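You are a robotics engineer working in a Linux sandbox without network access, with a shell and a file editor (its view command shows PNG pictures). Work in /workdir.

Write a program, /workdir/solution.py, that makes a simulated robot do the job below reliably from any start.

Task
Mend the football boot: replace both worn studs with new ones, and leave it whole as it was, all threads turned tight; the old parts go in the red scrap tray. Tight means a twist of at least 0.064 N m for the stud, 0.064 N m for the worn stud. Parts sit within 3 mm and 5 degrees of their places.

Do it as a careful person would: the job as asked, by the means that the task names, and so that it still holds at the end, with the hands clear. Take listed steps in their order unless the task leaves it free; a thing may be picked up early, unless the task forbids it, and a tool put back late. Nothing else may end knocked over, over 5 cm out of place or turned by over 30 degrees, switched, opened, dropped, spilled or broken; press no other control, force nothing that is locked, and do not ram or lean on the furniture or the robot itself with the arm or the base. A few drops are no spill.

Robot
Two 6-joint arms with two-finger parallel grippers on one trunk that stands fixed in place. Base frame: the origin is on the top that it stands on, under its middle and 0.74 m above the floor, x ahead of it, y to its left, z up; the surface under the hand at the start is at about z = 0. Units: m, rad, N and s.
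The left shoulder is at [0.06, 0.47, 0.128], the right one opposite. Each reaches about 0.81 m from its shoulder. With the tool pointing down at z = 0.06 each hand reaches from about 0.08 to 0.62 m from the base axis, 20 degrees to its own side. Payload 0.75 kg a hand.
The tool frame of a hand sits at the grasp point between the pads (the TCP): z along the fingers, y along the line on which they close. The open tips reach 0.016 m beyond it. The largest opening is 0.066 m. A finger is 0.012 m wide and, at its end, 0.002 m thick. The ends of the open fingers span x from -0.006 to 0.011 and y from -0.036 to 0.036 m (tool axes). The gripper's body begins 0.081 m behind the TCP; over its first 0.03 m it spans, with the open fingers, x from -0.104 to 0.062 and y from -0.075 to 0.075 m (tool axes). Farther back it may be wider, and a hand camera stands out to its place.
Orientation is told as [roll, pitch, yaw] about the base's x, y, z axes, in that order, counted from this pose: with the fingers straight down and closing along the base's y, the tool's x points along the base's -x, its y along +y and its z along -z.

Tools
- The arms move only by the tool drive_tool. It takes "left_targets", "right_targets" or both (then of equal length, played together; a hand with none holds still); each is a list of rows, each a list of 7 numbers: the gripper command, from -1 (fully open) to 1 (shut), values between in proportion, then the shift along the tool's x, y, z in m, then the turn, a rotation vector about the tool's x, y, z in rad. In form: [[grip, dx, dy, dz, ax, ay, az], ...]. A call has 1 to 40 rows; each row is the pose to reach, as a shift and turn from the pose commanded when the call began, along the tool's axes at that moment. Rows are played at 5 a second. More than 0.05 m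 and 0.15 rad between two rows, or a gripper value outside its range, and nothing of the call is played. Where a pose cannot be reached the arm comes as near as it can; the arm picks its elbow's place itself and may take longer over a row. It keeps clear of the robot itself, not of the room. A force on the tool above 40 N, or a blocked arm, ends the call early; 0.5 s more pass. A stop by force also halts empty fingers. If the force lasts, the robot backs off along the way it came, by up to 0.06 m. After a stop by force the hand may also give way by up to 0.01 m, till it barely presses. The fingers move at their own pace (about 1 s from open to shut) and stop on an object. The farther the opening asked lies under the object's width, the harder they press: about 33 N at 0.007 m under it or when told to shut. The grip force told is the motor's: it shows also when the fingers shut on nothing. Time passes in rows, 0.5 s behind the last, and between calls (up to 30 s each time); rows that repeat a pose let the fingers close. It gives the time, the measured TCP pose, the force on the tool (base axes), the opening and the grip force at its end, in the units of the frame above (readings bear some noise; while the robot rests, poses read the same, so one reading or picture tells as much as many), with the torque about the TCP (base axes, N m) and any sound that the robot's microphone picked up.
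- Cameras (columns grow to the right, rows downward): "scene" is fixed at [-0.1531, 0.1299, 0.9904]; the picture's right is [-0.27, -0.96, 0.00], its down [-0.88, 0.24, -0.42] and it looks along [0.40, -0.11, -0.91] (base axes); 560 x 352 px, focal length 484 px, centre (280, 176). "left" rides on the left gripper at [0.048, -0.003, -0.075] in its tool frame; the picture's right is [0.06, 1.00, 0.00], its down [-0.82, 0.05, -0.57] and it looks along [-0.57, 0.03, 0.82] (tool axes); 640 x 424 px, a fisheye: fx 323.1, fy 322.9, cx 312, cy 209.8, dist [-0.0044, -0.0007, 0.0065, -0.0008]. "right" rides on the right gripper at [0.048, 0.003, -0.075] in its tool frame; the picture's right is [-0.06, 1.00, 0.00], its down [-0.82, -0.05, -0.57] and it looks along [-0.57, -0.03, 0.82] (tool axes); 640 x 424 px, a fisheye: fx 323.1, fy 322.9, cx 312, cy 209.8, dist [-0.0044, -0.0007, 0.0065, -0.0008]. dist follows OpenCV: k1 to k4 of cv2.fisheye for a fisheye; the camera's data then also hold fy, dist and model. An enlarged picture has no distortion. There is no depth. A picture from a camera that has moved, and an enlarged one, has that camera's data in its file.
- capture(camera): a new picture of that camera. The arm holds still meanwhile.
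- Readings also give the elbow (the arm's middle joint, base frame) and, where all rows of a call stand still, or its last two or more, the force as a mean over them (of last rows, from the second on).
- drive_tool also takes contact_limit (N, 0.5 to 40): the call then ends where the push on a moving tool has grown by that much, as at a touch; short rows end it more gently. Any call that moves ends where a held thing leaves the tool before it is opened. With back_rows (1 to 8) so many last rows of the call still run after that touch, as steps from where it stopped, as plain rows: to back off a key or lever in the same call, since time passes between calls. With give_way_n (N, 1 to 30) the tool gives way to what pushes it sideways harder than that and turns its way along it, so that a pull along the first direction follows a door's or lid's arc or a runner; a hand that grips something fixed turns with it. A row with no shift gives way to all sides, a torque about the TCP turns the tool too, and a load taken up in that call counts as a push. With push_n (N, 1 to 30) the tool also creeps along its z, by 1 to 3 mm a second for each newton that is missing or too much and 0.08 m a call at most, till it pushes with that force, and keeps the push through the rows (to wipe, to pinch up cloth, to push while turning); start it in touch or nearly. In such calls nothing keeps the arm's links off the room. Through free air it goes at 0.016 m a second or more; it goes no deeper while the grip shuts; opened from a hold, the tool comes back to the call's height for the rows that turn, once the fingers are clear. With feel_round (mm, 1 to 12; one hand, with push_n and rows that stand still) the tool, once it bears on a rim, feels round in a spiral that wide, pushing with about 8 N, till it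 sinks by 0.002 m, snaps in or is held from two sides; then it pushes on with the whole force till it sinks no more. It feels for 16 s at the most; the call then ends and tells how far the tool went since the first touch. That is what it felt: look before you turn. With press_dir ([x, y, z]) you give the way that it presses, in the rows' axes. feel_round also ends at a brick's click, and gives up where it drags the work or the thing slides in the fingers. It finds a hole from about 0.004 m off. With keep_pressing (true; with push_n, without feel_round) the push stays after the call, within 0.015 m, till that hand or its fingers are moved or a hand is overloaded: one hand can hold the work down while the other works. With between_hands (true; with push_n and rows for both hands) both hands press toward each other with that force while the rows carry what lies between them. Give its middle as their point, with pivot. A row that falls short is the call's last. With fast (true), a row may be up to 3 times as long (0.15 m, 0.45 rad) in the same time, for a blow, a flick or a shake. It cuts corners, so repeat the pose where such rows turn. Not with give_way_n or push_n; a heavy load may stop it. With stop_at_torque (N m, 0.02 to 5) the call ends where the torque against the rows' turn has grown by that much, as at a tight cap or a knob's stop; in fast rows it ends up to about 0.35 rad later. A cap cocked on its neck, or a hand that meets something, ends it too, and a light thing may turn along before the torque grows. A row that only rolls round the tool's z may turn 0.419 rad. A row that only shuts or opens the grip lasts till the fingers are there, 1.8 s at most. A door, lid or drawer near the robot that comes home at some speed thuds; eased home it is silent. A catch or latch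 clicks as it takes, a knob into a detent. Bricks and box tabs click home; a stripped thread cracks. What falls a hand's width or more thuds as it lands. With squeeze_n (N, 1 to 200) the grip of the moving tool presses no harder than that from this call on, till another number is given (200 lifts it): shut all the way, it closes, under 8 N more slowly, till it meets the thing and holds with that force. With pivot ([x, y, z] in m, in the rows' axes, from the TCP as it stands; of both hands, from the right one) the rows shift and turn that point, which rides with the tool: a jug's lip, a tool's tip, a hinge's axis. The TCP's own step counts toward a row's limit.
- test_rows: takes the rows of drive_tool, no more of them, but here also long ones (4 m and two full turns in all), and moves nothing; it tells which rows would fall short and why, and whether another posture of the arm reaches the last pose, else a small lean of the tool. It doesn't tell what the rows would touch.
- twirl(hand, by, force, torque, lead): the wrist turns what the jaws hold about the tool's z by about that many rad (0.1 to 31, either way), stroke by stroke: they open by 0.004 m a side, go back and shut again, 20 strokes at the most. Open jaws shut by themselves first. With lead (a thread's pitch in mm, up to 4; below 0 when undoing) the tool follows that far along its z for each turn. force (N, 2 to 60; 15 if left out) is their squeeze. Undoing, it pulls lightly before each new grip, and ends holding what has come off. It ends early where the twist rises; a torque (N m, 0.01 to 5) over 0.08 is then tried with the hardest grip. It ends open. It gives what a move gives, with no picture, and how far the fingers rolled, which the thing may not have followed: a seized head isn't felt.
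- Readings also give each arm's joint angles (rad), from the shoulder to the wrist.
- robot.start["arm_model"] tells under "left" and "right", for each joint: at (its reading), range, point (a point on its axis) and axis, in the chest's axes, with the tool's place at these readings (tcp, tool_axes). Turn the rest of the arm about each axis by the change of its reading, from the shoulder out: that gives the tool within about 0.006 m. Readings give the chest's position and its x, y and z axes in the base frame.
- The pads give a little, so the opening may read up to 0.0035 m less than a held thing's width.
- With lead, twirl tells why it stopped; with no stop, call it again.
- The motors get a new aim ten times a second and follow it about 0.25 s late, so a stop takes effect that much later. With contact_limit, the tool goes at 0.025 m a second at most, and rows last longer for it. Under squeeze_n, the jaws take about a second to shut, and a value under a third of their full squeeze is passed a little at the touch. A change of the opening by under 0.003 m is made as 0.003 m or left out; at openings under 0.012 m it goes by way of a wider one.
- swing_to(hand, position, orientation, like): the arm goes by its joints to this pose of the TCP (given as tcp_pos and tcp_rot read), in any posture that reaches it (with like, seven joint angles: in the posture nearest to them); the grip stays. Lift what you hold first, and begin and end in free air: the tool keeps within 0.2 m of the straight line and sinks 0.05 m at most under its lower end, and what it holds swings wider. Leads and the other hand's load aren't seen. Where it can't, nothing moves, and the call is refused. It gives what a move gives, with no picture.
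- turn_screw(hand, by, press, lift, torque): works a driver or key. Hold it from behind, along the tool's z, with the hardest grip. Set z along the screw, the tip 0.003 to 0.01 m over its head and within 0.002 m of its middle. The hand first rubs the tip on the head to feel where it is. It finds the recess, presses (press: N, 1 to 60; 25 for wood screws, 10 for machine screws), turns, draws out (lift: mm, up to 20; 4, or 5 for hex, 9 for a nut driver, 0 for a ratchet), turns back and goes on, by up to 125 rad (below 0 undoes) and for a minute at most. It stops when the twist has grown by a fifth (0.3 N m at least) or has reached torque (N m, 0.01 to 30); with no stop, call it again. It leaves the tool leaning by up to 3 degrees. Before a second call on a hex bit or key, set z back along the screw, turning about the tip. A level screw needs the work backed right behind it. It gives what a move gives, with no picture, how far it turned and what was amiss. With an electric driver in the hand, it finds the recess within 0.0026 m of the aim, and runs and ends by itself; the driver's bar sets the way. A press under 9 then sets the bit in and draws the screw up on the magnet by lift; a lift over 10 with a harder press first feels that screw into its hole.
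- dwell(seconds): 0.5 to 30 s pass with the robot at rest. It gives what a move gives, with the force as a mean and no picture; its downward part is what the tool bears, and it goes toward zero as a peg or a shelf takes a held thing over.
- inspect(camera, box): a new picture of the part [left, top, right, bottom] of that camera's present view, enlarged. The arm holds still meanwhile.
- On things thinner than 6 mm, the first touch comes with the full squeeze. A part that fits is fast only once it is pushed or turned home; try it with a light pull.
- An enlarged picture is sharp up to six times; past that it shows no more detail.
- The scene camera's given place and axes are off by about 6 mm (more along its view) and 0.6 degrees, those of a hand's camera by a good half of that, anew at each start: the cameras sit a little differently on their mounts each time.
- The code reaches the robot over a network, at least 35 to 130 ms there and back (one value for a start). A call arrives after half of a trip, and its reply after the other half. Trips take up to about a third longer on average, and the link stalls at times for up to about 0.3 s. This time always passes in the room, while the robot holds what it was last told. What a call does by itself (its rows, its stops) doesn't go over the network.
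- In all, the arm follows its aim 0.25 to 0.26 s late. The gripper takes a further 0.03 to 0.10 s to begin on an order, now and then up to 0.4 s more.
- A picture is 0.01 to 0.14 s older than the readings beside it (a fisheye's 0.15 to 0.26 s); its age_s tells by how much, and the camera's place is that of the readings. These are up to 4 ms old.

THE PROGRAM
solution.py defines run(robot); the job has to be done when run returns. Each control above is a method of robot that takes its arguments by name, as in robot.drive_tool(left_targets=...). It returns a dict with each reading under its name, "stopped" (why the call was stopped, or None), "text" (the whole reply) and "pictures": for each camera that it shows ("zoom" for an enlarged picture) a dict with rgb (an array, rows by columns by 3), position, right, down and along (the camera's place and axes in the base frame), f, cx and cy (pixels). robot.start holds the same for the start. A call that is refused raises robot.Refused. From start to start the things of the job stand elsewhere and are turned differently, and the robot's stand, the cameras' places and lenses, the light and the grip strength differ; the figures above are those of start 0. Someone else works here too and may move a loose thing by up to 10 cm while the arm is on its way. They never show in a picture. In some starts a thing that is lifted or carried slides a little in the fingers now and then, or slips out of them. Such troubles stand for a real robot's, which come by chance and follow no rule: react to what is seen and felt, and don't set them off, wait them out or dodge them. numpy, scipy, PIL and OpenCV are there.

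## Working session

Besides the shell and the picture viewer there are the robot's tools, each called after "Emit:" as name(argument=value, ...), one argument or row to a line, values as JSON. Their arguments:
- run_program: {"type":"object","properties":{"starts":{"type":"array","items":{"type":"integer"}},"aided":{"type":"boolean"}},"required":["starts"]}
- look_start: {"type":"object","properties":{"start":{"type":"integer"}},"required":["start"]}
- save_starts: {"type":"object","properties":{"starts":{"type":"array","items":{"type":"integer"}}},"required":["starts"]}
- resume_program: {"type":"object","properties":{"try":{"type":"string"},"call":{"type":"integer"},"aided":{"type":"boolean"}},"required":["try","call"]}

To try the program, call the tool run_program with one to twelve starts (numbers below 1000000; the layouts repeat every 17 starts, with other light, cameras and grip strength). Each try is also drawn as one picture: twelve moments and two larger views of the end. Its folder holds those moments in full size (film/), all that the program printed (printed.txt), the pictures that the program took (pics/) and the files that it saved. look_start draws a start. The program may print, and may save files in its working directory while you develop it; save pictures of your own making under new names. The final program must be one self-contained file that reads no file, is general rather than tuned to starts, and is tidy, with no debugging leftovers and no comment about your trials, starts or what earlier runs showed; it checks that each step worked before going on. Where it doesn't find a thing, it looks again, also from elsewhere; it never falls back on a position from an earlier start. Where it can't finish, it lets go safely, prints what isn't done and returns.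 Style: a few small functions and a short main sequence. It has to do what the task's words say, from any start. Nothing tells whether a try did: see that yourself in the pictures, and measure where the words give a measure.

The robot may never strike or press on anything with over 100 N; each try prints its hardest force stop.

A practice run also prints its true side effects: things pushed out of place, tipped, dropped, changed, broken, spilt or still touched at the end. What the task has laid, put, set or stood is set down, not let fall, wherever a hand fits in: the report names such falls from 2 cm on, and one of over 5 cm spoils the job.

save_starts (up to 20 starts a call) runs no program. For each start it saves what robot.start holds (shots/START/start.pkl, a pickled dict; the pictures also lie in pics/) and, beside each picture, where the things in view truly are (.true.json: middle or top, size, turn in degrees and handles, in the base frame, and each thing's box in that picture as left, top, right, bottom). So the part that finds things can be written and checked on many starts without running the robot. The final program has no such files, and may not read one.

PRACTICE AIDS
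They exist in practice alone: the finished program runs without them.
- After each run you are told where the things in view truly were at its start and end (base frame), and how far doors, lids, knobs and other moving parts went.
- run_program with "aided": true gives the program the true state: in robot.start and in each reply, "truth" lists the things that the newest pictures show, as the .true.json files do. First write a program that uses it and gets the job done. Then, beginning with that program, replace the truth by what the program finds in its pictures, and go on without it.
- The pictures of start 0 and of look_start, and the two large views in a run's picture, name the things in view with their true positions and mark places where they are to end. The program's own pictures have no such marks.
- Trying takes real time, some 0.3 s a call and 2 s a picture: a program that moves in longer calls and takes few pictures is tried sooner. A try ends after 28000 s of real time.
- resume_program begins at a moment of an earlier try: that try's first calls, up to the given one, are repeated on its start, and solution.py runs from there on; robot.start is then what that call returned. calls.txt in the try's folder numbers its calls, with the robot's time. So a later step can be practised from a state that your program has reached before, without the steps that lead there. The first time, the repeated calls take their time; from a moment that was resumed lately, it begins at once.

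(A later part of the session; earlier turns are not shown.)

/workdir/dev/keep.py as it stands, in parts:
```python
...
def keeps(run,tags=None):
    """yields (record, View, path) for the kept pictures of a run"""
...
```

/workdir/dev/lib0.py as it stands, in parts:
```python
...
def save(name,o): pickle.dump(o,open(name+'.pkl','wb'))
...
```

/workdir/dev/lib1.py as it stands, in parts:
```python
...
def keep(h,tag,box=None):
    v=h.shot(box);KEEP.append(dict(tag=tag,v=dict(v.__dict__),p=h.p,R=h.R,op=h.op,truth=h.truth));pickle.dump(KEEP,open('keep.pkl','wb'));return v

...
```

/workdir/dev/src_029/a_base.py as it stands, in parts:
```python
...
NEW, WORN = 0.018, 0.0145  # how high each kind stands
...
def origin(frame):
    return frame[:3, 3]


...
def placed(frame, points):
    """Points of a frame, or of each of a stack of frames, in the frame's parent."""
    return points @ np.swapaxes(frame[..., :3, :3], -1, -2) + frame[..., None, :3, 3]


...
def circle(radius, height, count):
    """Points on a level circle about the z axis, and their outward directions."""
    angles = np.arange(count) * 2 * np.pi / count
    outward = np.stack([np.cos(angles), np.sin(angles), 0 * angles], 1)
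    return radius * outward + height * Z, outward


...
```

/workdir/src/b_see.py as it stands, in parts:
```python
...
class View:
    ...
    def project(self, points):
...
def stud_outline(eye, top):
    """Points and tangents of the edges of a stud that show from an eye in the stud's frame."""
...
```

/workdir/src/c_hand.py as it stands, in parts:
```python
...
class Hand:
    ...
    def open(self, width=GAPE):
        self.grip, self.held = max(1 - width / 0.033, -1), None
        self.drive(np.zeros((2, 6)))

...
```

```bash
cd /workdir; cat src/d_job.py; cat src/z_dbg.py; cat src/mk.sh
```

```text
# ---------------------------------------------------------------- the job

class Job:
    def __init__(self, robot):
        self.robot = robot
        self.left, self.right = self.hands = Hand(robot, "left"), Hand(robot, "right")
        self.boot = self.tray = self.block = None
        self.worn = []  # the sockets that have to be mended
        self.scrapped = []  # where the worn studs lie in the tray

    def park(self):
        self.left.park()
        self.right.park()

    # ------------------------------------------------------------ looking

    def search(self, finder, name):
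        """Looks for a thing with the scene camera, then with the hands' from several places."""
        self.park()
        found = finder(View(self.robot.capture(camera="scene")["pictures"]["scene"]))
        for ahead, aside in ((0.3, 0.45), (0.27, 0.1), (0.37, 0.6), (0.17, 0.3)):
            for hand in self.hands:
                if found is None:
                    hand.go(pose([ahead, aside * hand.shoulder[1], 0.3], np.pi * Y))
                    found = finder(hand.view())
                    hand.park()
        if found is None:
            raise Trouble(f"{name} can't be seen")
        return found

    def visit(self, hand, finder, name, frame=None):
        """Brings a hand's camera over a thing on the table. Gives its frame and the picture."""
        for _ in range(4):
            expected = self.search(finder, name) if frame is None else frame
            view = hand.overlook(expected, 0.19)
            frame = finder(view)
            if frame is not None and norm(origin(frame) - origin(expected)) < 0.035:
                return frame, view
        raise Trouble(f"the {hand.side} hand can't make out {name}")

    def survey_boot(self, hand):
        """Takes a hand's look at the whole sole, wherever the boot has got to.
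        Tells what stands in each socket."""
        (self.left if hand is self.right else self.right).park()
        for _ in range(3):
            view = hand.overlook(self.boot @ pose([0.03, 0, SOLE]), 0.14)
            for guess in (self.boot, find_boot(view)):
                if guess is not None:
                    boot, bosses = fit_boot(view, seek_boot(view, guess, 0.05), 10)
                    if bosses >= 5:
                        self.boot = hand.level(boot)
                        return studs_on(view, boot)
            self.boot = self.search(find_boot, "the boot")
        raise Trouble(f"the {hand.side} hand can't make out the boot")

    def track_boot(self, hand, roughly=False):
        """Keeps the boot's frame true for a hand that is close above it."""
        view = hand.view()
        guess = seek_boot(view, self.boot, 0.012) if roughly else self.boot
        boot, bosses = fit_boot(view, guess, 40 if roughly else 300)
        if bosses == 0:
            raise Trouble(f"the {hand.side} hand lost sight of the boot")
        self.boot = hand.level(boot)

    def measure_seat(self, hand, index, seat, top):
        """Corrects the seat of the stud at a socket. The picture tells best on which line of sight
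        it lies: there it stands either on the socket's axis or, on its shank, beside it."""
        guesses = pose(SOCKETS[index] + grid([0], [0], [0.0005, 0.0025, 0.0045]), heading(seat) * Z)
        stud = inv(self.boot) @ hand.measure(self.boot @ guesses, top, 0.0025)
        seen = origin(stud) - SOCKETS[index]
        sight = unit(origin(inv(self.boot) @ pose(hand.eye)) - origin(stud))
        to_axis = -(seen[:2] @ sight[:2]) / (sight[:2] @ sight[:2])
        to_top = (SHANK - seen[2]) / sight[2]
        inside, beside = (pose(origin(stud) + depth * sight, heading(stud) * Z) for depth in (to_axis, to_top))
        if astray(inside, index) or abs(to_top) + 0.0005 < abs(to_axis):
            if abs(to_top) > 0.003 or leaning(stud) > 0.15:
                raise Trouble("the stud stands askew")
            return beside
        return pose(SOCKETS[index] + raised(inside) * Z, heading(stud) * Z)

    def tray_gained(self):
        """Tells whether the tray holds more studs than it was known to."""
        self.tray, view = self.visit(self.left, find_tray, "the tray", self.tray)
        before, self.scrapped = self.scrapped, max(self.scrapped, studs_in(view, self.tray), key=len)
        return len(self.scrapped) > len(before)

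    def find_fallen(self, hand, top):
        """The frame of a stud of this kind that has fallen on the sole or on the table."""
        self.survey_boot(hand)
        for spot in studs_adrift(hand.view(), self.boot, top):
            with suppress(Trouble):
                return hand.measure(spot @ RESTS, top, 0.006)
        others = []

        def finder(view):
            spots = [spot for spot in studs_fallen(view, top)
                     if self.face(hand, spot, [grasp(TILTS[1])], FACE / 2)[1] > -0.03
                     and all(norm(origin(spot) - other) > 0.03 for other in others)]
            return min(spots, key=lambda spot: norm(origin(spot) - origin(hand.pose)), default=None)

        for _ in range(3):
            spot = self.visit(hand, finder, "the fallen stud")[0]
            with suppress(Trouble):
                return hand.measure(spot @ RESTS, top, 0.006)
            others.append(origin(spot))
        raise Trouble("the fallen stud can't be found")

    def find_new(self):
        """The frame of a new stud: one on the block if there is any, else one that has fallen."""
        self.block, view = self.visit(self.right, find_block, "the block")
        for spot in studs_at(view, self.block):
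            with suppress(Trouble):
                return self.right.measure(spot @ RESTS, NEW, 0.006)
        return self.find_fallen(self.right, NEW)

    # ------------------------------------------------------------ choosing poses

    def comfort(self, hand, goals, floor):
        """Rates tool poses by the least room that is left: to the boot, to the trunk, to the things
        on the table, round the fingertips and in reach."""
        points, tips = (placed(goals, part).reshape(-1, 3) for part in (GRIPPER, FINGERTIPS))
        along, across, up = placed(inv(self.boot), points).T
        beside = np.hypot(np.maximum(np.abs(along) - BOOT_SPINE, 0), across) - BOOT_RADIUS
        between = norm(placed(inv(self.boot), tips)[:, None] - SOCKETS, axis=2).min() - BOSS_RADIUS
        room = min(np.maximum(beside, up - SOLE - NEW).min(), norm(points[:, :2], axis=1).min() - 0.03,
                   up.min() - 0.035, 20 * min(between, tips[:, 2].min() - floor - 0.001),
                   0.02, *map(hand.slack, goals))
        swivel = max(abs(hand.swivel(goal)) for goal in goals)
        return room - 0.004 * swivel - (swivel > 2.8) - 0.01 * norm(goals[:, :2, 2], axis=1).max()

    def face(self, hand, stud, tools, step=FACE):
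        """The spin of a stud's frame, in steps, that best suits these tool poses in it, and its rating."""
        floor = (stud @ pose(MIDDLE))[2, 3] - 0.008
        spins = pose(turn=grid([0], [0], np.arange(0, 2 * np.pi, step)))
        scores = [self.comfort(hand, stud @ spin @ tools, floor) for spin in spins]
        return spins[np.argmax(scores)], max(scores)

    # ------------------------------------------------------------ working at a socket

    def straddle(self, hand, index, top, tools):
        """Brings the open fingers round the stud at a socket, as the first of these tool poses.
        Gives the stud's seat."""
        seat = mouth(index)
        hand.open()
        for gap in (0.04, 0.022):
            seat = seat @ self.face(hand, self.boot @ seat, tools)[0]
            hand.go(moved(self.boot @ seat @ tools[0], gap * Z))
            self.track_boot(hand, roughly=True)
            seat = self.measure_seat(hand, index, seat, top)
        for gap in (0.018, 0.003):
            hand.settle(moved(self.boot @ seat @ tools[0], gap * Z), 0.0015)
            self.track_boot(hand)
        return seat

    def begin_turning(self, index, top, turn):
        """Brings the hand that is best placed round a stud. Gives the hand and the stud's seat."""
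        tools = [pose(turn=-share * turn * Z) @ grasp() for share in np.linspace(0, 1, 5)]

        def rating(hand):
            socket = self.boot @ mouth(index)
            return self.face(hand, socket, tools)[1] - 0.1 * norm(origin(socket) - hand.shoulder)

        hand = max(self.hands, key=rating)
        studs = self.survey_boot(hand)
        if rating(hand) < max(map(rating, self.hands)) - 0.005:
            hand = max(self.hands, key=rating)
            studs = self.survey_boot(hand)
        if studs[index] != top:
            raise Trouble("the stud isn't in its socket")
        return hand, self.straddle(hand, index, top, tools)

    def stroke(self, hand, seat, turn, force, **options):
        """Turns a stud by its hexagon (clockwise if turn is above 0) and comes back for a new grip.
        Near the thread's mouth it presses the stud in lightly. Tells whether the twist stopped it."""
        start = self.boot @ seat @ moved(grasp(), 0.0005 * Z)
        if raised(seat) > 0.003:
            options["push_n"] = 2
        hand.settle(start, 0.001)
        hand.shut(force)
        on_flange = hand.opening > 0.016
        stopped = not on_flange and "torque grew" in hand.roll(turn, **options)
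        hand.check_grip()
        hand.open()
        hand.roll(turn_between(hand.pose, start) @ start[:3, 2])
        self.track_boot(hand)
        return stopped

    def loosen(self, index):
        """Unscrews a worn stud till it stands free on its socket. It is seen to rise most of the way;
        the last turns are counted."""
        hand, seat = self.begin_turning(index, WORN, -STROKE)
        nearly, undone = SHANK - 0.0012, 0
        for _ in range(24):
            undone = raised(seat) if raised(seat) < nearly else max(undone, nearly)
            if undone > SHANK + PITCH / 2 or astray(seat, index):
                return hand.withdraw()
            for _ in range(3 if undone < nearly - 0.0005 else 1):
                self.stroke(hand, seat, -STROKE, 25 if undone < 2 * PITCH else 12)
                seat = moved(seat, min(PITCH / 3, SHANK - raised(seat)) * Z)
                undone += PITCH / 3
            seat = self.measure_seat(hand, index, seat, WORN)
        raise Trouble("the worn stud doesn't come undone")

    def tighten(self, index):
        """Screws in the new stud that stands on a socket, till a firm twist turns it no further."""
        hand, seat = self.begin_turning(index, NEW, STROKE)
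        stopped = False
        for _ in range(14):
            if astray(seat, index):
                hand.withdraw()
                self.unseat(self.right, index, NEW)
                raise Trouble("the new stud has missed its socket")
            before, snug = seat, stopped and raised(seat) < 0.0012
            if snug:
                stopped = self.stroke(hand, seat, STROKE, 25, rate=0.07, stop_at_torque=0.13)
            for _ in range(0 if snug else 3):
                stopped = self.stroke(hand, seat, STROKE, 12, stop_at_torque=0.08)
                seat = moved(seat, -min(PITCH / 3, raised(seat)) * Z)
                if stopped:
                    break
            seat = self.measure_seat(hand, index, seat, NEW)
            if snug and stopped and abs(wrap(heading(seat) - heading(before), FACE)) < 0.1:
                return hand.withdraw()
        raise Trouble("the new stud doesn't come tight")

    # ------------------------------------------------------------ carrying studs

    def unseat(self, hand, index, top):
        """Takes a loose stud off a socket, making sure that the boot doesn't come along."""
        self.survey_boot(hand)
        tool = max(map(grasp, TILTS), key=lambda tool: self.face(hand, self.boot @ mouth(index), [tool])[1])
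        seat = self.straddle(hand, index, top, [tool])
        held, rise = hand.pick(self.boot @ seat, tool), hand.rise
        self.track_boot(hand)
        if hand.rise < rise - 0.0012:
            raise Trouble("the stud still hangs in its thread")
        hand.held = held

    def pick_up(self, hand, stud, top, socket=None):
        """Picks up a loose stud; if a socket is given and the stud allows, with a grip that suits it."""
        upright, lying, choices = leaning(stud) < 0.3, leaning(stud) > 1.2, []
        for tool in map(grasp, SIDEWAYS if lying else TILTS):
            spin, here = self.face(hand, stud, [tool, tool @ pose(-0.05 * Z)], FACE if upright else FACE / 12)
            there = here if lying or socket is None else self.face(hand, socket, [tool], FACE / 2)[1]
            choices.append((min(here, there) + 0.1 * (here + there), here, stud @ spin, tool))
        _, here, stud, tool = max(choices, key=lambda choice: choice[0])
        if here < -0.04:
            raise Trouble("the hand has no room to get at the stud")
        hand.open()
        hand.go(stud @ tool @ pose(-0.06 * Z))
        for gap, reach in ((0.045, 0.011), (0.022, 0.004), (0.004, 0.003)):
            hand.settle(stud @ tool @ pose(-gap * Z), gap / 20 + 0.001)
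            seen = hand.measure(stud @ pose(turn=grid([-0.07, 0, 0.07], [-0.07, 0, 0.07], [0])), top, reach)
            stud = seen if upright else seen @ pose(turn=heading(inv(seen) @ stud) * Z)
        hand.held = hand.pick(stud, tool)

    def put_down(self, hand, spot, lean, is_surface=None):
        """Sets the held stud down, leaning no more than this, on a spot that has the right colour."""
        tools = [tipped(angle) @ inv(hand.held) for angle in np.linspace(-lean, lean, 11)]
        choices = [(*self.face(hand, spot, [tool, moved(tool, 0.1 * Z)], FACE / 2), tool) for tool in tools]
        spin, _, tool = max(choices, key=lambda choice: choice[1])
        hand.go(moved(spot @ spin @ tool, 0.035 * Z))
        if is_surface and is_surface(hand.view().colours(placed(spot, circle(0.015, 0, 24)[0]))).mean() < 0.2:
            raise Trouble("the place for the stud has moved")
        hand.set_down(spot @ spin @ tool)

    def discard(self):
        """Sets the stud in the left hand down on a free part of the tray's floor."""
        self.tray = self.visit(self.left, find_tray, "the tray", self.tray)[0]
        spots = self.tray @ pose(grid([-0.018, 0.018], [0], [TRAY_FLOOR]))
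        spot = max(spots, key=lambda spot: sum(norm(origin(spot) - other) for other in self.scrapped))
        self.put_down(self.left, spot, 1.75, is_red)

    def fetch(self, index):
        """Gets a new stud into the right hand, held so that it can be set on this socket.
        One that is held from the side is first stood up on the block."""
        hand = self.right
        for _ in range(3):
            if hand.held is None:
                self.pick_up(hand, self.find_new(), NEW, self.boot @ mouth(index))
            if np.pi - leaning(hand.held) < 1:
                return
            self.block = self.visit(hand, find_block, "the block", self.block)[0]
            self.put_down(hand, self.block @ pose(BLOCK_SIZE[2] * Z), 0.78, is_brown)
        raise Trouble("the new stud doesn't stay standing")

    def insert(self, index):
        """Stands the held stud in the mouth of a socket, and lets go."""
        hand = self.right
        if self.survey_boot(hand)[index] is not None:
            raise Trouble("the socket isn't empty")
        hand.measure_held()
        seat = mouth(index) @ self.face(hand, self.boot @ mouth(index), [inv(hand.held)], FACE / 2)[0]

        def above(gap):
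            return moved(self.boot @ seat @ inv(hand.held), gap * Z)

        def landed():
            self.track_boot(hand)
            hand.measure_held()
            miss = origin(inv(self.boot @ seat) @ hand.pose @ hand.held)
            return norm(miss[:2]) < 0.0009 and miss[2] < 0.001

        hand.go(above(0.035))
        self.track_boot(hand, roughly=True)
        hand.measure_held()
        hand.settle(above(0.014), 0.002)
        self.track_boot(hand)
        for _ in range(5):
            hand.settle(above(0.006), 0.001)
            if not landed():
                hand.settle(above(0.004))
                hand.lower(above(-0.001))
            if landed():
                hand.open(0.032)
                return hand.withdraw()
            hand.nudge(moved(hand.pose, 0.008 * Z))
        raise Trouble("the new stud doesn't find its socket")

    # ------------------------------------------------------------ the steps

    def prepare(self):
        """Calibrates the hands' cameras, finds the boot and tells its worn studs by their colour."""
        for hand in self.hands:
            hand.calibrate()
        self.boot = self.search(find_boot, "the boot")
        for hand in self.hands:
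            worn = [index for index, stud in enumerate(self.survey_boot(hand)) if stud == WORN]
            if len(worn) == 2:
                self.worn = worn
                return
        raise Trouble("the two worn studs can't be told from the others")

    def remove(self, index):
        """Gets the worn stud of a socket into the tray, from wherever it is by now."""
        if self.left.held is None:
            if self.survey_boot(self.left)[index] == WORN:
                self.loosen(index)
                self.tray = self.search(find_tray, "the tray")
                self.unseat(self.left, index, WORN)
            elif self.tray_gained():
                return
            else:
                self.pick_up(self.left, self.find_fallen(self.left, WORN), WORN)
        self.discard()
        if not self.tray_gained():
            raise Trouble("the worn stud isn't in the tray")

    def renew(self, index):
        """Gets a new stud into an empty socket, and turns it tight."""
        if self.right.held is not None or self.survey_boot(self.right)[index] is None:
            self.fetch(index)
            self.insert(index)
        self.tighten(index)

    def check(self):
        """Takes a last look at the sole."""
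        if self.survey_boot(self.right) != [NEW] * len(SOCKETS):
            raise Trouble("not every socket holds a good stud")

    def attempt(self, aim, step, *arguments):
        """Does a step; where it goes wrong, backs off and begins it again. If that doesn't help,
        puts down what the hands hold and tells what isn't done."""
        troubles = (Trouble, self.robot.Refused)
        for _ in range(8):
            try:
                return step(*arguments)
            except troubles as trouble:
                reason = str(trouble)
            for hand in self.hands:
                with suppress(*troubles):
                    hand.back_off()
        print(f"Not done: {aim} ({reason})")
        for hand in self.hands:
            if hand.held is not None:
                with suppress(*troubles):
                    self.put_down(hand, pose(origin(hand.home) * [1, 0.9, 0]), 1.75)


def run(robot):
    job = Job(robot)
    job.attempt("the whole job", job.prepare)
    for index in job.worn:
        job.attempt("putting a worn stud in the tray", job.remove, index)
        job.attempt("screwing a new stud in tight", job.renew, index)
    if job.worn:
        job.attempt("leaving the boot whole", job.check)
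    job.attempt("taking the hands clear", job.park)


# ======== development hooks (not part of the final program)
import pickle, time, traceback
np.set_printoptions(precision=1, suppress=True, linewidth=200)
DBG = dict(t=0, truth=None, keep=[], calls=0, quiet=0, best=0, job=None)
def _mm(x): return np.round(np.asarray(x) * 1e3, 1)
def _fr(T): return 'None' if T is None else f"{_mm(T[:3,3])} ax{np.degrees(T[:2,2]).round(1)} yaw{np.degrees(heading(T)):.1f}"
LOG = []
def _log(*a):
    LOG.append(' '.join(map(str, (f"[{DBG['t']:.0f} #{DBG['calls']}]", *a))).replace('array', '')); open('log.txt', 'a').write(LOG[-1] + '\n')
class _Robot:
    def __init__(s, r): s.r = r; s.start = r.start; s.Refused = r.Refused
    def __getattr__(s, name):
        def call(**kw):
            try: out = getattr(s.r, name)(**kw)
            except s.r.Refused as e: _log('?? REFUSED', name, str(e)[:300]); raise
            DBG['calls'] += 1; DBG['t'] = out.get('t', DBG['t'])
            if 'left_force' in out: DBG['last'] = out
            if out.get('truth'): DBG['truth'] = out['truth']
            if out.get('pictures'): DBG['pic'] = DBG['calls']
            extra = [l for l in out['text'].split('\n') if any(k in l for k in ('sound', 'hear', 'reach', 'short', 'left the', 'clear of', 'leant', 'pressed'))]
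            if out.get('stopped') or extra: _log('   !!', name, str(out.get('stopped'))[:90], extra)
            return out
        return call
def _wrap(owner, name, show, before=None):
    f = owner[name] if isinstance(owner, dict) else getattr(owner, name)
    def g(*a, **k):
        pre = before(*a, **k) if before else None
        r = f(*a, **k); show(r, pre, *a, **k); return r
    if isinstance(owner, dict): owner[name] = g
    else: setattr(owner, name, g)
def _truth(near=None, names=('stud', 'worn stud'), r=0.035):
    return [(t['name'][0], _mm(t['centre']), t['yaw'], t['tilt']) for t in DBG['truth'] or [] if t['name'] in names and 'centre' in t and (near is None or norm(np.array(t['centre'])[:2] - near[:2]) < r)]
def _keep(tag, view, **kw):
    DBG['keep'].append(dict(tag=tag, pic=DBG['pic'], pose=view.pose, focal=view.focal, centre=view.centre, dist=view.dist, **kw))
def _F(h): return DBG['last'].get(h.side + '_force')
def _tw(h): return np.dot(DBG['last'][h.side + '_ft_torque'], h.read[:3, 2])
G = globals()
_wrap(G, 'refine', lambda r, pre, *a: DBG.update(best=max(DBG['best'], r[2].mean()) if len(a[4]) == 4 else DBG['best'], n=r[2].sum()))
_wrap(G, 'fit_boot', lambda r, pre, v, b, f: (_keep('boot', v, guess=b, firm=f, out=r[0]), DBG.update(bosses=r[1])))
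_wrap(G, 'fit_stud', lambda r, pre, v, g, top, reach, hand=None: (DBG.update(fit=r), _keep('stud', v, guesses=g, reach=reach, top=top, hand=hand and hand.pose, out=r, q=DBG['best']), r is None and _log('?  stud fit failed, share %.2f reach %.4f n%d' % (DBG['best'], reach, len(g)))), lambda *a: DBG.update(best=0))
for _n in ('find_boot', 'find_tray', 'find_block'): _wrap(G, _n, lambda r, pre, v, n=_n: (_keep(n, v, out=r), (n != 'find_boot' or r is None) and _log('  ', n, _fr(r))))
_wrap(G, 'studs_at', lambda r, pre, v, b: (_keep('spares', v, block=b), _log('   spares', [_mm(s[:2, 3]) for s in r])))
_wrap(G, 'studs_fallen', lambda r, pre, v, top: (_keep('fallen', v, top=top), _log('   fallen', [_mm(s[:2, 3]) for s in r], [t for t in _truth() if t[1][2] < 30])))
_wrap(G, 'studs_adrift', lambda r, pre, v, b, top: (_keep('adrift', v, boot=b, top=top), _log('   adrift', [_mm(s[:2, 3]) for s in r], [t for t in _truth() if t[3] > 3 and t[1][2] > 100])))
_wrap(G, 'studs_in', lambda r, pre, v, b: (_keep('scrap', v, tray=b, n=len(r)), _log('   in tray', [_mm(s[:2]) for s in r])))
_wrap(G, 'studs_on', lambda r, pre, v, b: (_keep('sockets', v, boot=b, out=r), _log('   sockets', ''.join({WORN: 'w', NEW: 'n', None: '.'}[s] for s in r))))
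for _n in ('is_red', 'is_brown'): _wrap(G, _n, lambda r, pre, c, n=_n: r.shape == (24,) and _log('  ', n, 'share %.2f' % r.mean()))
_wrap(Hand, 'lower', lambda r, pre, h, goal: _log(f"   lower {DBG['calls']-pre} its err {_mm(origin(goal@h.held)-origin(h.pose@h.held))} F{_F(h)}"), lambda *a: DBG['calls'])
_wrap(Job, '__init__', lambda r, pre, s, robot: DBG.update(job=s))
_wrap(Hand, 'calibrate', lambda r, pre, h: _log(h.side, 'mount', _mm(h.mount)))
_wrap(Hand, 'level', lambda r, pre, h, fr: _log(f"   level {h.side[0]} n{DBG['n']} b{DBG['bosses']} slant{np.degrees(h.slant[:2])} rise{_mm(h.rise)} -> {_mm(r[:2,3])} {np.degrees(heading(r)):.1f} | tool in it {_fr(inv(r) @ h.pose)}"))
_wrap(Job, 'measure_seat', lambda r, pre, j, h, i, seat, top: _log(f"   seated h{_mm(raised(r))} off{_mm((origin(r)-SOCKETS[i])[:2])} spin{np.degrees(heading(r)):.1f} q{DBG['best']:.2f} raw {_fr(inv(j.boot @ r) @ DBG['fit'])}", _truth(origin(j.boot @ r), r=0.028)))
_wrap(Hand, 'measure', lambda r, pre, h, g, top, reach: len(g) in (9, 61) and _log(f"   loose {_fr(r)} lean{np.degrees(leaning(r)):.0f} q{DBG['best']:.2f} moved{_mm(origin(r@pose(MIDDLE))-origin(g[len(g)//2]@pose(MIDDLE)))}", _truth(origin(r), r=0.028)))
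_wrap(Hand, 'measure_held', lambda r, pre, h: _log(f"   held {_fr(h.held)} op{_mm(h.opening)} q{DBG['best']:.2f} in boot {_fr(inv(DBG['job'].boot) @ h.pose @ h.held)}", _truth(origin(h.pose), r=0.028)))
_wrap(Hand, 'settle', lambda r, pre, h, goal, *a: DBG['quiet'] or _log(f"   settle {DBG['calls']-pre} its err {_mm(origin(goal@pose(PADS))-origin(h.pose@pose(PADS)))} {np.degrees(turn_between(h.pose,goal))} F{_F(h)} slack{_mm(h.slack(goal))} tilt{np.degrees(np.pi-leaning(goal)):.0f}"), lambda *a: DBG['calls'])
def _nudge(r, pre, h, goal, tip=PADS):
    want, got = origin(goal @ pose(tip)) - origin(pre @ pose(tip)), origin(h.pose @ pose(tip)) - origin(pre @ pose(tip))
    if (h.held is not None and h.side == 'right') or norm(got - want) > 0.006: _log(f"      nudge want{_mm(want)} got{_mm(got)} op{_mm(h.opening)} F{_F(h)}")
_wrap(Hand, 'nudge', _nudge, lambda h, *a: h.pose)
_wrap(Hand, 'shut', lambda r, pre, h, f: DBG.update(op=h.opening, F=_F(h), tw0=_tw(h)) or DBG['quiet'] or _log('   shut', _mm(h.opening), DBG['F']))
_wrap(Hand, 'pick', lambda r, pre, h, stud, tool: _log('   picked, lifted', _mm(origin(h.pose @ r) - origin(stud)), 'op', _mm(h.opening)))
_wrap(Hand, 'withdraw', lambda r, pre, h: _log('   withdrew', _mm(origin(h.pose) - pre)), lambda h: origin(h.pose).copy())
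_wrap(Hand, 'roll', lambda r, pre, h, *a, **k: h.grip == 1 and DBG.update(tw=_tw(h), op2=h.opening, F2=_F(h)))
def _stroke(r, pre, j, h, seat, turn, force, **k):
    DBG['quiet'] = 0; _log(f"   stroke {DBG['calls']-pre} calls f{force} op{_mm(DBG['op'])}/{_mm(DBG['op2'])} twist {DBG['tw0']:.2f}/{DBG['tw']:.2f} F{DBG['F']}/{DBG['F2']} end err {_mm(origin(j.boot@seat@grasp())-origin(h.pose))}", 'STOP' * r)
_wrap(Job, 'stroke', _stroke, lambda *a, **k: DBG.update(quiet=1) or DBG['calls'])
_wrap(Hand, 'set_down', lambda r, pre, h, goal: _log('   set down', _fr(goal)))
_wrap(Hand, 'open', lambda r, pre, h, *a: pre and _log('   released at', pre), lambda h, *a: h.held is not None and f"{_fr(h.pose)} F{_F(h)} stud lean {np.degrees(leaning(h.pose @ h.held)):.0f}")
_ALL = ('football boot', 'stud block', 'worn stud', 'red scrap tray', 'stud')
def _state(): return ' '.join(f"{n}{c.astype(int)}{y:.0f}/{t}" for n, c, y, t in _truth(names=_ALL))
_tinit = Trouble.__init__
def _ti(s, *a): _tinit(s, *a); DBG['quiet'] = 0; _log('?? TROUBLE', a, _state())
Trouble.__init__ = _ti
for _n in ('loosen', 'unseat', 'discard', 'fetch', 'insert', 'tighten'):
    _wrap(Job, _n, lambda r, pre, *a, n=_n, **k: _log('== done', n, _state()), lambda *a, n=_n, **k: _log('== begin', n))
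_run = run
def run(robot):
    t0 = time.time()
    try: _run(_Robot(robot))
    except Exception: _log(traceback.format_exc()); print(traceback.format_exc()[-250:])
    finally:
        pickle.dump(DBG['keep'], open('keep.pkl', 'wb')); print('real %.0f s' % (time.time() - t0), *[l[:90] for l in LOG if '??' in l][:4], sep='\n')
cd /workdir; cat src/a_base.py src/b_see.py src/c_hand.py src/d_job.py "$@" > solution.py; python3 -c "import solution"; date +%T
```

```bash
cd /workdir; cp -r src dev/src_034; cat dev/keep.py; cat runs/034_start11/printed.txt; grep -n "" runs/034_start11/log.txt | awk -F'#' '{split($2,a,"]"); if (a[1]>=780) print}' | cut -c1-260 | head -120
```

```text
import sys,pickle,json,glob,re
from PIL import Image
exec(''.join(open('/workdir/src/'+f).read() for f in sorted(__import__('os').listdir('/workdir/src')) if re.match('[a-y]_.*py',f)))
np.set_printoptions(precision=1,suppress=True,linewidth=170)
def keeps(run,tags=None):
    """yields (record, View, path) for the kept pictures of a run"""
    import os
    d=f'/workdir/runs/{run}'; ks=pickle.load(open(d+'/keep.pkl','rb'))
    pics=sorted(p for p in glob.glob(d+'/pics/*.png') if not os.path.basename(p).startswith('000'))
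    pics.sort(key=lambda p:int(os.path.basename(p).split('_')[0]))
    calls=[l.split() for l in open(d+'/calls.txt')]
    shots=[int(c[0]) for c in calls if c[3] in('capture','inspect')]
    assert len(shots)==len(pics),(len(shots),len(pics))
    for k in ks:
        if tags and k['tag'] not in tags: continue
        if k['pic'] not in shots: continue
        p=pics[shots.index(k['pic'])]
        v=View.__new__(View); v.rgb=np.float32(Image.open(p).convert('RGB')); v.pose,v.focal,v.centre,v.dist=k['pose'],k['focal'],k['centre'],k['dist']
        yield k,v,p
Not done: screwing a new stud in tight (the stud doesn't show clearly)
Not done: leaving the boot whole (not every socket holds a good stud)
original 0.03:held+1 0.05:held+1 0.064:held+1 0.08:held+1 0.1:held+2 0.13:GAVE-27
new heel 0.03:held+0 0.05:held+1 0.064:held+1 0.08:held+1 0.1:held+2 0.13:GAVE-28
job.begin_turning(index, NEW, -STROKE); out = []
              ~~~~~~~~~~~~~~~~~^^^^^^^^^^^^^^^^^^^^^
  File "solution.py", line 917, in begin_turning
    raise Trouble("the stud isn't in its socket")
<run_path>.Trouble: the stud isn't in its socket

real 2278 s
[1233 #857] ?? TROUBLE ("the stud doesn't show clearly",) f[236 -15  74]-90/0 s[ 215 -116 
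[1262 #872] ?? TROUBLE ("the stud doesn't show clearly",) f[236 -15  74]-90/0 s[ 215 -116 
[1284 #884] ?? TROUBLE ("the stud doesn't show clearly",) f[236 -15  74]-90/0 s[ 215 -116 
[1305 #896] ?? TROUBLE ("the stud doesn't show clearly",) f[236 -15  74]-90/0 s[ 215 -116 
302:[1117 #784]    find_tray [102. 220.   0.] ax[0. 0.] yaw90.0
303:[1117 #784]    in tray [([101.3, 232.9]), ([108.7, 205.1])]
304:[1127 #791]    level r n324 b6 slant[0.6 1. ] rise-0.6 -> [238.4 -15.1] -92.4 | tool in it [ 34.2  -1.5 287.9] ax[0.4 0.9] yaw93.1
305:[1127 #791]    sockets nn.nnn
306:[1127 #791] == begin fetch
307:[1131 #793]    find_block [ 102. -170.    0.] ax[0. 0.] yaw90.0
308:[1137 #797]    find_block [ 108.3 -178.4    0. ] ax[0. 0.] yaw91.4
309:[1137 #797]    spares [([ 108.4, -203.2])]
310:[1138 #799]    loose [ 109.6 -203.8   31.3] ax[-0.4 -0.4] yaw-28.2 lean1 q0.73 moved[ 1.1 -0.6 -0.7] [('s', ([ 107., -205.,   37.]), -86.0, 0)]
311:[1155 #805]    settle 2 its err [-0.7  0.8  1.6] [ 1.2 -0.1  0.2] F[0.5, -1.2, -0.9] slack110.0 tilt1
312:[1156 #807]    loose [ 108.7 -203.2   31.3] ax[-0.3 -0.4] yaw92.3 lean1 q0.75 moved[-0.9  0.6 -0. ] [('s', ([ 107., -205.,   37.]), -86.0, 0)]
313:[1162 #809]    settle 2 its err [-0.   0.1  1.5] [ 0.3 -0.1 -0.3] F[0.3, 1.9, 0.2] slack97.1 tilt1
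314:[1163 #811]    loose [ 108.3 -203.5   31.2] ax[-0.2 -0.5] yaw92.4 lean1 q0.83 moved[-0.3 -0.4 -0.1] [('s', ([ 107., -205.,   37.]), -86.0, 0)]
315:[1168 #813]    settle 2 its err [-1.1  0.3  0.3] [1.  0.  0.2] F[-1.0, -1.9, -1.2] slack86.5 tilt1
316:[1169 #815]    loose [ 108.1 -203.3   31.1] ax[-0.1 -0.6] yaw92.5 lean1 q0.91 moved[-0.3  0.2 -0.2] [('s', ([ 107., -205.,   37.]), -86.0, 0)]
317:[1172 #816]    settle 1 its err [0.4 0.2 0. ] [ 0.4 -0.1  0. ] F[0.2, -0.6, -0.3] slack83.9 tilt1
318:[1174 #817]    shut 12.0 [0.8, 0.1, 1.8]
319:[1175 #818]    picked, lifted [0.4 0.5 9.4] op 12.0
320:[1175 #818] == done fetch f[236 -15  74]-90/0 s[ 215 -116  154]-77/0 s[ 257 -116  154]-90/0 s[207   0 154]-90/0 s[ 106 -205   46]-87/0 s[209  50 154]-90/0 s[263  50 154]-90/0 w[108 210  13]144/34 w[101 237  13]96/34 s[ 105 -182   15]-87/0 r[100 224  13]-92
321:[1175 #818] == begin insert
322:[1182 #822]    level r n327 b6 slant[0.5 1. ] rise-0.3 -> [238.1 -15.5] -92.4 | tool in it [ 28.7  -1.4 295. ] ax[-0.4 -0. ] yaw90.7
323:[1182 #822]    sockets nn.nnn
324:[1184 #824]    held [ 0.2 -0.2 22.9] ax[-0.2  0.1] yaw0.4 op12.0 q0.93 in boot [ 28.7  -1.5 272.3] ax[0.3 0.2] yaw90.2 [('s', ([235., -44., 278.]), -179.0, 1)]
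325:[1191 #828]    level r n141 b3 slant[0.8 0.8] rise-0.0 -> [235.3 -12.7] -92.1 | tool in it [-15.5  34.1 201.6] ax[0.3 0.2] yaw150.1
326:[1193 #830]    held [ 0.1  0.4 22.9] ax[-0.3  0.1] yaw0.3 op12.0 q0.97 in boot [-15.4  33.8 178.9] ax[-0.6 -0.1] yaw149.8 [('s', ([270.,   1., 185.]), -120.0, 1)]
327:[1198 #831]       nudge want[ -5.8  -0.2 -11.9] got[ -4.6  -1.1 -13.1] op12.0 F[3.1, 6.2, 2.4]
328:[1198 #831]    settle 1 its err [-1.3  0.8  1.2] [ 0.3 -0.4 -0. ] F[3.1, 6.2, 2.4] slack20.2 tilt0
329:[1199 #833]    level r n141 b3 slant[0.8 0.9] rise-0.5 -> [235.2 -13.1] -92.0 | tool in it [-14.3  29.5 188.2] ax[ 0.  -0.3] yaw150.4
330:[1200 #834]       nudge want[-1.   0.6 -6.3] got[-1.5  1.2 -5.6] op12.0 F[2.0, 5.6, 1.8]
331:[1200 #834]    settle 1 its err [ 0.4 -0.5 -0.7] [ 0.1 -0.3 -0. ] F[2.0, 5.6, 1.8] slack23.9 tilt0
332:[1201 #836]    level r n129 b3 slant[0.8 0.9] rise-0.4 -> [235.5 -13. ] -92.0 | tool in it [-15.2  27.6 182.9] ax[-0.2 -0.2] yaw150.3
333:[1202 #838]    held [ 0.   0.2 22.8] ax[-0.1  0. ] yaw0.3 op12.0 q0.91 in boot [-15.3  27.3 160.3] ax[0.1 0.3] yaw150.0 [('s', ([263.,   0., 166.]), -120.0, 1)]
334:[1207 #839]       nudge want[ 0.7 -0.4 -3.3] got[ 0.4 -0.3 -2.3] op12.0 F[0.9, 4.3, 1.3]
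335:[1207 #839]    settle 1 its err [ 0.3 -0.  -1. ] [-0.1 -0.1  0.1] F[0.9, 4.3, 1.3] slack24.2 tilt0
336:[1208 #840]       nudge want[ 0.3 -0.1 -6. ] got[ 0.3 -0.1 -4.7] op12.0 F[1.2, 2.8, 2.1]
337:[1209 #841]       nudge want[ 0.   0.  -1.3] got[0.  0.1 0. ] op12.0 F[1.4, 3.2, 5.4]
338:[1210 #842]       nudge want[ 0.  -0.  -1.3] got[ 0. -0.  0.] op12.0 F[0.7, 2.4, 7.2]
339:[1211 #843]       nudge want[ 0.   0.  -1.3] got[0. 0. 0.] op12.0 F[1.2, 2.2, 7.9]
340:[1211 #843]    lower 4 its err [-0.  -0.  -1.3] F[1.2, 2.2, 7.9]
341:[1212 #845]    level r n124 b3 slant[0.8 0.9] rise-0.2 -> [235.3 -12.9] -92.0 | tool in it [-14.7  28.3 176.3] ax[-0.3  0.3] yaw150.2
342:[1213 #847]    held [ 1.5  0.8 19.3] ax[1.9 0.1] yaw1.3 op12.0 q0.60 in boot [-13.9  27.  157. ] ax[ 2.  -1.4] yaw148.9 [('s', ([264.,   0., 159.]), -120.0, 0)]
343:[1219 #848]       nudge want[0. 0. 8.] got[0.2 0.2 3.8] op12.0 F[-1.4, -2.0, -1.6]
344:[1220 #849]       nudge want[ 0.8  0.9 -1.8] got[ 0.8  1.3 -1.9] op12.0 F[-2.2, -4.0, -2.5]
345:[1220 #849]    settle 1 its err [ 0.  -0.4  0.2] [ 0. -0. -0.] F[-2.2, -4.0, -2.5] slack16.8 tilt2
346:[1221 #851]    level r n109 b3 slant[0.8 0.9] rise-0.1 -> [235.4 -12.7] -92.0 | tool in it [-16.7  29.7 178.3] ax[ 1.6 -1.1] yaw151.4
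347:[1222 #853] ?  stud fit failed, share 0.28 reach 0.0040 n17
348:[1228 #855] ?  stud fit failed, share 0.33 reach 0.0070 n17
349:[1233 #857] ?  stud fit failed, share 0.33 reach 0.0100 n17
350:[1233 #857] ?? TROUBLE ("the stud doesn't show clearly",) f[236 -15  74]-90/0 s[ 215 -116  154]-77/0 s[ 257 -116  154]-90/0 s[208   0 154]-90/0 s[260  -9 161]-118/45 s[209  50 154]-90/0 s[263  50 154]-90/0 w[108 210  13]144/34 w[101 237  13]96/34 s[ 105 -1
351:[1243 #861]       nudge want[ 0.  0. 10.] got[-0.1 -0.  10.8] op12.0 F[-0.6, 0.0, 0.1]
352:[1244 #862]    withdrew [-0.1 -0.1 31.6]
353:[1244 #862] == begin fetch
354:[1244 #862] == done fetch f[236 -15  74]-90/0 s[ 215 -116  154]-77/0 s[ 257 -116  154]-90/0 s[208   0 154]-90/0 s[260  -9 192]-117/45 s[209  50 154]-90/0 s[263  50 154]-90/0 w[108 210  13]144/34 w[101 237  13]96/34 s[ 105 -182   15]-87/0 r[100 224  13]-92/
355:[1244 #862] == begin insert
356:[1249 #866]    level r n330 b6 slant[0.7 0.9] rise-0.2 -> [238.6 -15.1] -92.4 | tool in it [ 26.9  -0.9 283. ] ax[-0.2 -1. ] yaw90.4
357:[1249 #866]    sockets nn.nnn
358:[1251 #868] ?  stud fit failed, share 0.28 reach 0.0040 n17
359:[1256 #870] ?  stud fit failed, share 0.33 reach 0.0070 n17
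360:[1262 #872] ?  stud fit failed, share 0.31 reach 0.0100 n17
361:[1262 #872] ?? TROUBLE ("the stud doesn't show clearly",) f[236 -15  74]-90/0 s[ 215 -116  154]-77/0 s[ 257 -116  154]-90/0 s[208   0 154]-90/0 s[222 -43 267]-179/44 s[209  50 154]-90/0 s[263  50 154]-90/0 w[108 210  13]144/34 w[101 237  13]96/34 s[ 105 -1
362:[1270 #875] == begin fetch
363:[1270 #875] == done fetch f[236 -15  74]-90/0 s[ 215 -116  154]-77/0 s[ 257 -116  154]-90/0 s[208   0 154]-90/0 s[222 -43 268]-179/44 s[209  50 154]-90/0 s[263  50 154]-90/0 w[108 210  13]144/34 w[101 237  13]96/34 s[ 105 -182   15]-87/0 r[100 224  13]-92/
364:[1270 #875] == begin insert
365:[1272 #878]    level r n327 b6 slant[0.6 1. ] rise-0.3 -> [238.2 -15.2] -92.4 | tool in it [ 29.   -1.  285.5] ax[-0.4 -1.4] yaw90.1
366:[1272 #878]    sockets nn.nnn
367:[1274 #880] ?  stud fit failed, share 0.31 reach 0.0040 n17
368:[1278 #882] ?  stud fit failed, share 0.28 reach 0.0070 n17
369:[1284 #884] ?  stud fit failed, share 0.32 reach 0.0100 n17
370:[1284 #884] ?? TROUBLE ("the stud doesn't show clearly",) f[236 -15  74]-90/0 s[ 215 -116  154]-77/0 s[ 257 -116  154]-90/0 s[208   0 154]-90/0 s[223 -45 271]-179/45 s[209  50 154]-90/0 s[263  50 154]-90/0 w[108 210  13]144/34 w[101 237  13]96/34 s[ 105 -1
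371:[1292 #887] == begin fetch
372:[1292 #887] == done fetch f[236 -15  74]-90/0 s[ 215 -116  154]-77/0 s[ 257 -116  154]-90/0 s[208   0 154]-90/0 s[223 -45 272]-179/45 s[209  50 154]-90/0 s[263  50 154]-90/0 w[108 210  13]144/34 w[101 237  13]96/34 s[ 105 -182   15]-87/0 r[100 224  13]-92/
373:[1292 #887] == begin insert
374:[1294 #890]    level r n323 b6 slant[0.8 0.8] rise-0.2 -> [238.8 -14.6] -92.4 | tool in it [ 31.    0.4 288.3] ax[-0.6 -0.6] yaw89.9
375:[1294 #890]    sockets nn.nnn
376:[1296 #892] ?  stud fit failed, share 0.29 reach 0.0040 n17
377:[1300 #894] ?  stud fit failed, share 0.30 reach 0.0070 n17
378:[1305 #896] ?  stud fit failed, share 0.35 reach 0.0100 n17
379:[1305 #896] ?? TROUBLE ("the stud doesn't show clearly",) f[236 -15  74]-90/0 s[ 215 -116  154]-77/0 s[ 257 -116  154]-90/0 s[208   0 154]-90/0 s[224 -46 271]-179/44 s[209  50 154]-90/0 s[263  50 154]-90/0 w[108 210  13]144/34 w[101 237  13]96/34 s[ 105 -1
380:[1312 #899] == begin fetch
381:[1312 #899] == done fetch f[236 -15  74]-90/0 s[ 215 -116  154]-77/0 s[ 257 -116  154]-90/0 s[208   0 154]-90/0 s[224 -46 272]-179/44 s[209  50 154]-90/0 s[263  50 154]-90/0 w[108 210  13]144/34 w[101 237  13]96/34 s[ 105 -182   15]-87/0 r[100 224  13]-92/
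382:[1312 #899] == begin insert
383:[1314 #902]    level r n325 b6 slant[0.7 0.9] rise-0.2 -> [238.4 -14.9] -92.4 | tool in it [ 31.    0.5 289.2] ax[-0.7 -0.8] yaw89.8
384:[1314 #902]    sockets nn.nnn
385:[1316 #904] ?  stud fit failed, share 0.27 reach 0.0040 n17
386:[1321 #906] ?  stud fit failed, share 0.33 reach 0.0070 n17
387:[1325 #908] ?  stud fit failed, share 0.34 reach 0.0100 n17
388:[1325 #908] ?? TROUBLE ("the stud doesn't show clearly",) f[236 -15  74]-90/0 s[ 215 -116  154]-77/0 s[ 257 -116  154]-90/0 s[208   0 154]-90/0 s[224 -46 272]-179/44 s[209  50 154]-90/0 s[263  50 154]-90/0 w[108 210  13]144/34 w[101 237  13]96/34 s[ 105 -1
389:[1334 #911] == begin fetch
390:[1334 #911] == done fetch f[236 -15  74]-90/0 s[ 215 -116  154]-77/0 s[ 257 -116  154]-90/0 s[208   0 154]-90/0 s[224 -46 272]-179/44 s[209  50 154]-90/0 s[263  50 154]-90/0 w[108 210  13]144/34 w[101 237  13]96/34 s[ 105 -182   15]-87/0 r[100 224  13]-92/
391:[1334 #911] == begin insert
392:[1336 #914]    level r n327 b6 slant[0.7 1. ] rise-0.3 -> [238.2 -14.7] -92.4 | tool in it [ 29.9   0.7 286.2] ax[-0.8 -0.9] yaw89.8
393:[1336 #914]    sockets nn.nnn
394:[1338 #916] ?  stud fit failed, share 0.31 reach 0.0040 n17
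395:[1342 #918] ?  stud fit failed, share 0.30 reach 0.0070 n17
396:[1346 #920] ?  stud fit failed, share 0.27 reach 0.0100 n17
397:[1346 #920] ?? TROUBLE ("the stud doesn't show clearly",) f[236 -15  74]-90/0 s[ 215 -116  154]-77/0 s[ 257 -116  154]-90/0 s[208   0 154]-90/0 s[224 -45 268]-179/44 s[209  50 154]-90/0 s[263  50 154]-90/0 w[108 210  13]144/34 w[101 237  13]96/34 s[ 105 -1
398:[1355 #923] == begin fetch
399:[1355 #923] == done fetch f[236 -15  74]-90/0 s[ 215 -116  154]-77/0 s[ 257 -116  154]-90/0 s[208   0 154]-90/0 s[223 -45 269]-179/44 s[209  50 154]-90/0 s[263  50 154]-90/0 w[108 210  13]144/34 w[101 237  13]96/34 s[ 105 -182   15]-87/0 r[100 224  13]-92/
400:[1355 #923] == begin insert
401:[1357 #926]    level r n327 b6 slant[0.7 0.8] rise-0.1 -> [238.8 -15.2] -92.4 | tool in it [ 30.3  -2.  291.5] ax[-0.9 -1. ] yaw90.1
402:[1357 #926]    sockets nn.nnn
403:[1359 #928] ?  stud fit failed, share 0.29 reach 0.0040 n17
404:[1364 #930] ?  stud fit failed, share 0.30 reach 0.0070 n17
405:[1370 #932] ?  stud fit failed, share 0.32 reach 0.0100 n17
406:[1370 #932] ?? TROUBLE ("the stud doesn't show clearly",) f[236 -15  74]-90/0 s[ 215 -116  154]-77/0 s[ 257 -116  154]-90/0 s[208   0 154]-90/0 s[222 -45 273]-178/44 s[209  50 154]-90/0 s[263  50 154]-90/0 w[108 210  13]144/34 w[101 237  13]96/34 s[ 105 -1
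407:[1378 #935] == begin fetch
408:[1378 #935] == done fetch f[236 -15  74]-90/0 s[ 215 -116  154]-77/0 s[ 257 -116  154]-90/0 s[208   0 154]-90/0 s[223 -45 273]-179/44 s[209  50 154]-90/0 s[263  50 154]-90/0 w[108 210  13]144/34 w[101 237  13]96/34 s[ 105 -182   15]-87/0 r[100 224  13]-92/
409:[1378 #935] == begin insert
410:[1380 #938]    level r n319 b6 slant[0.7 0.9] rise-0.3 -> [238.4 -14.6] -92.4 | tool in it [ 29.4  -0.2 286.3] ax[-0.7 -1. ] yaw90.1
411:[1380 #938]    sockets nn.nnn
412:[1382 #940] ?  stud fit failed, share 0.31 reach 0.0040 n17
413:[1386 #942] ?  stud fit failed, share 0.32 reach 0.0070 n17
414:[1392 #944] ?  stud fit failed, share 0.31 reach 0.0100 n17
415:[1392 #944] ?? TROUBLE ("the stud doesn't show clearly",) f[236 -15  74]-90/0 s[ 215 -116  154]-77/0 s[ 257 -116  154]-90/0 s[208   0 154]-90/0 s[224 -45 268]-179/44 s[209  50 154]-90/0 s[263  50 154]-90/0 w[108 210  13]144/34 w[101 237  13]96/34 s[ 105 -1
416:[1406 #949]    !! drive_tool stopped in row 6 (right hand): the held thing left the tool; the commanded pose is now the ['heard: thud', 'stopped in row 6 (right hand): the held thing left the tool; the commanded pose is now the measured one']
417:[1406 #949] ?? TROUBLE ('the right hand was stopped on its way',) f[236 -15  74]-90/0 s[ 215 -116  154]-77/0 s[ 257 -116  154]-90/0 s[208   0 154]-90/0 s[ 275 -519   10]-126/89 s[209  50 154]-90/0 s[263  50 154]-90/0 w[108 210  13]144/34 w[101 237  13]96/3
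418:[1412 #953]    level r n329 b6 slant[0.6 0.8] rise-0.2 -> [238.9 -15.1] -92.4 | tool in it [ 29.1   1.1 288. ] ax[0.4 0.1] yaw89.9
419:[1412 #953]    sockets nn.nnn
420:[1412 #953] ?? TROUBLE ('not every socket holds a good stud',) f[236 -15  74]-90/0 s[ 215 -116  154]-77/0 s[ 257 -116  154]-90/0 s[208   0 154]-90/0 s[ 277 -514    8]-134/105 s[209  50 154]-90/0 s[263  50 154]-90/0 w[108 210  13]144/34 w[101 237  13]96/34 
421:[1417 #957]    released at [238.9 -44.  288.4] ax[ 0.9 -1. ] yaw-2.5 F[-1.7, -3.4, -2.9] stud lean 3
```

```bash
cd /workdir; cat > dev/t40.py <<'E'
exec(open('dev/keep.py').read())
ims=[]
for k,v,p in keeps('034_start11',['stud']):
    if k['pic'] in (838,847,853,868):
        im=np.uint8(v.rgb).copy(); print(k['pic'],p,im.shape,k['q'])
        if k['out'] is not None:
            pts,_=stud_outline(origin(inv(k['out'])@v.pose),NEW)
            for x,y in v.project(placed(k['out'],pts)): cv2.circle(im,(int(round(x)),int(round(y))),1,(255,0,0),-1)
        ims.append(cv2.resize(im,(480,480)))
Image.fromarray(np.vstack([np.hstack(ims[:2]),np.hstack(ims[2:])])).save('dev/a.png')
E
python3 dev/t40.py
```

```text
838 /workdir/runs/034_start11/pics/897_zoom.png (640, 640, 3) 0.9117647058823529
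847 /workdir/runs/034_start11/pics/906_zoom.png (640, 640, 3) 0.5980392156862745
853 /workdir/runs/034_start11/pics/912_zoom.png (640, 640, 3) 0.2828282828282828
868 /workdir/runs/034_start11/pics/927_zoom.png (640, 640, 3) 0.28125
```

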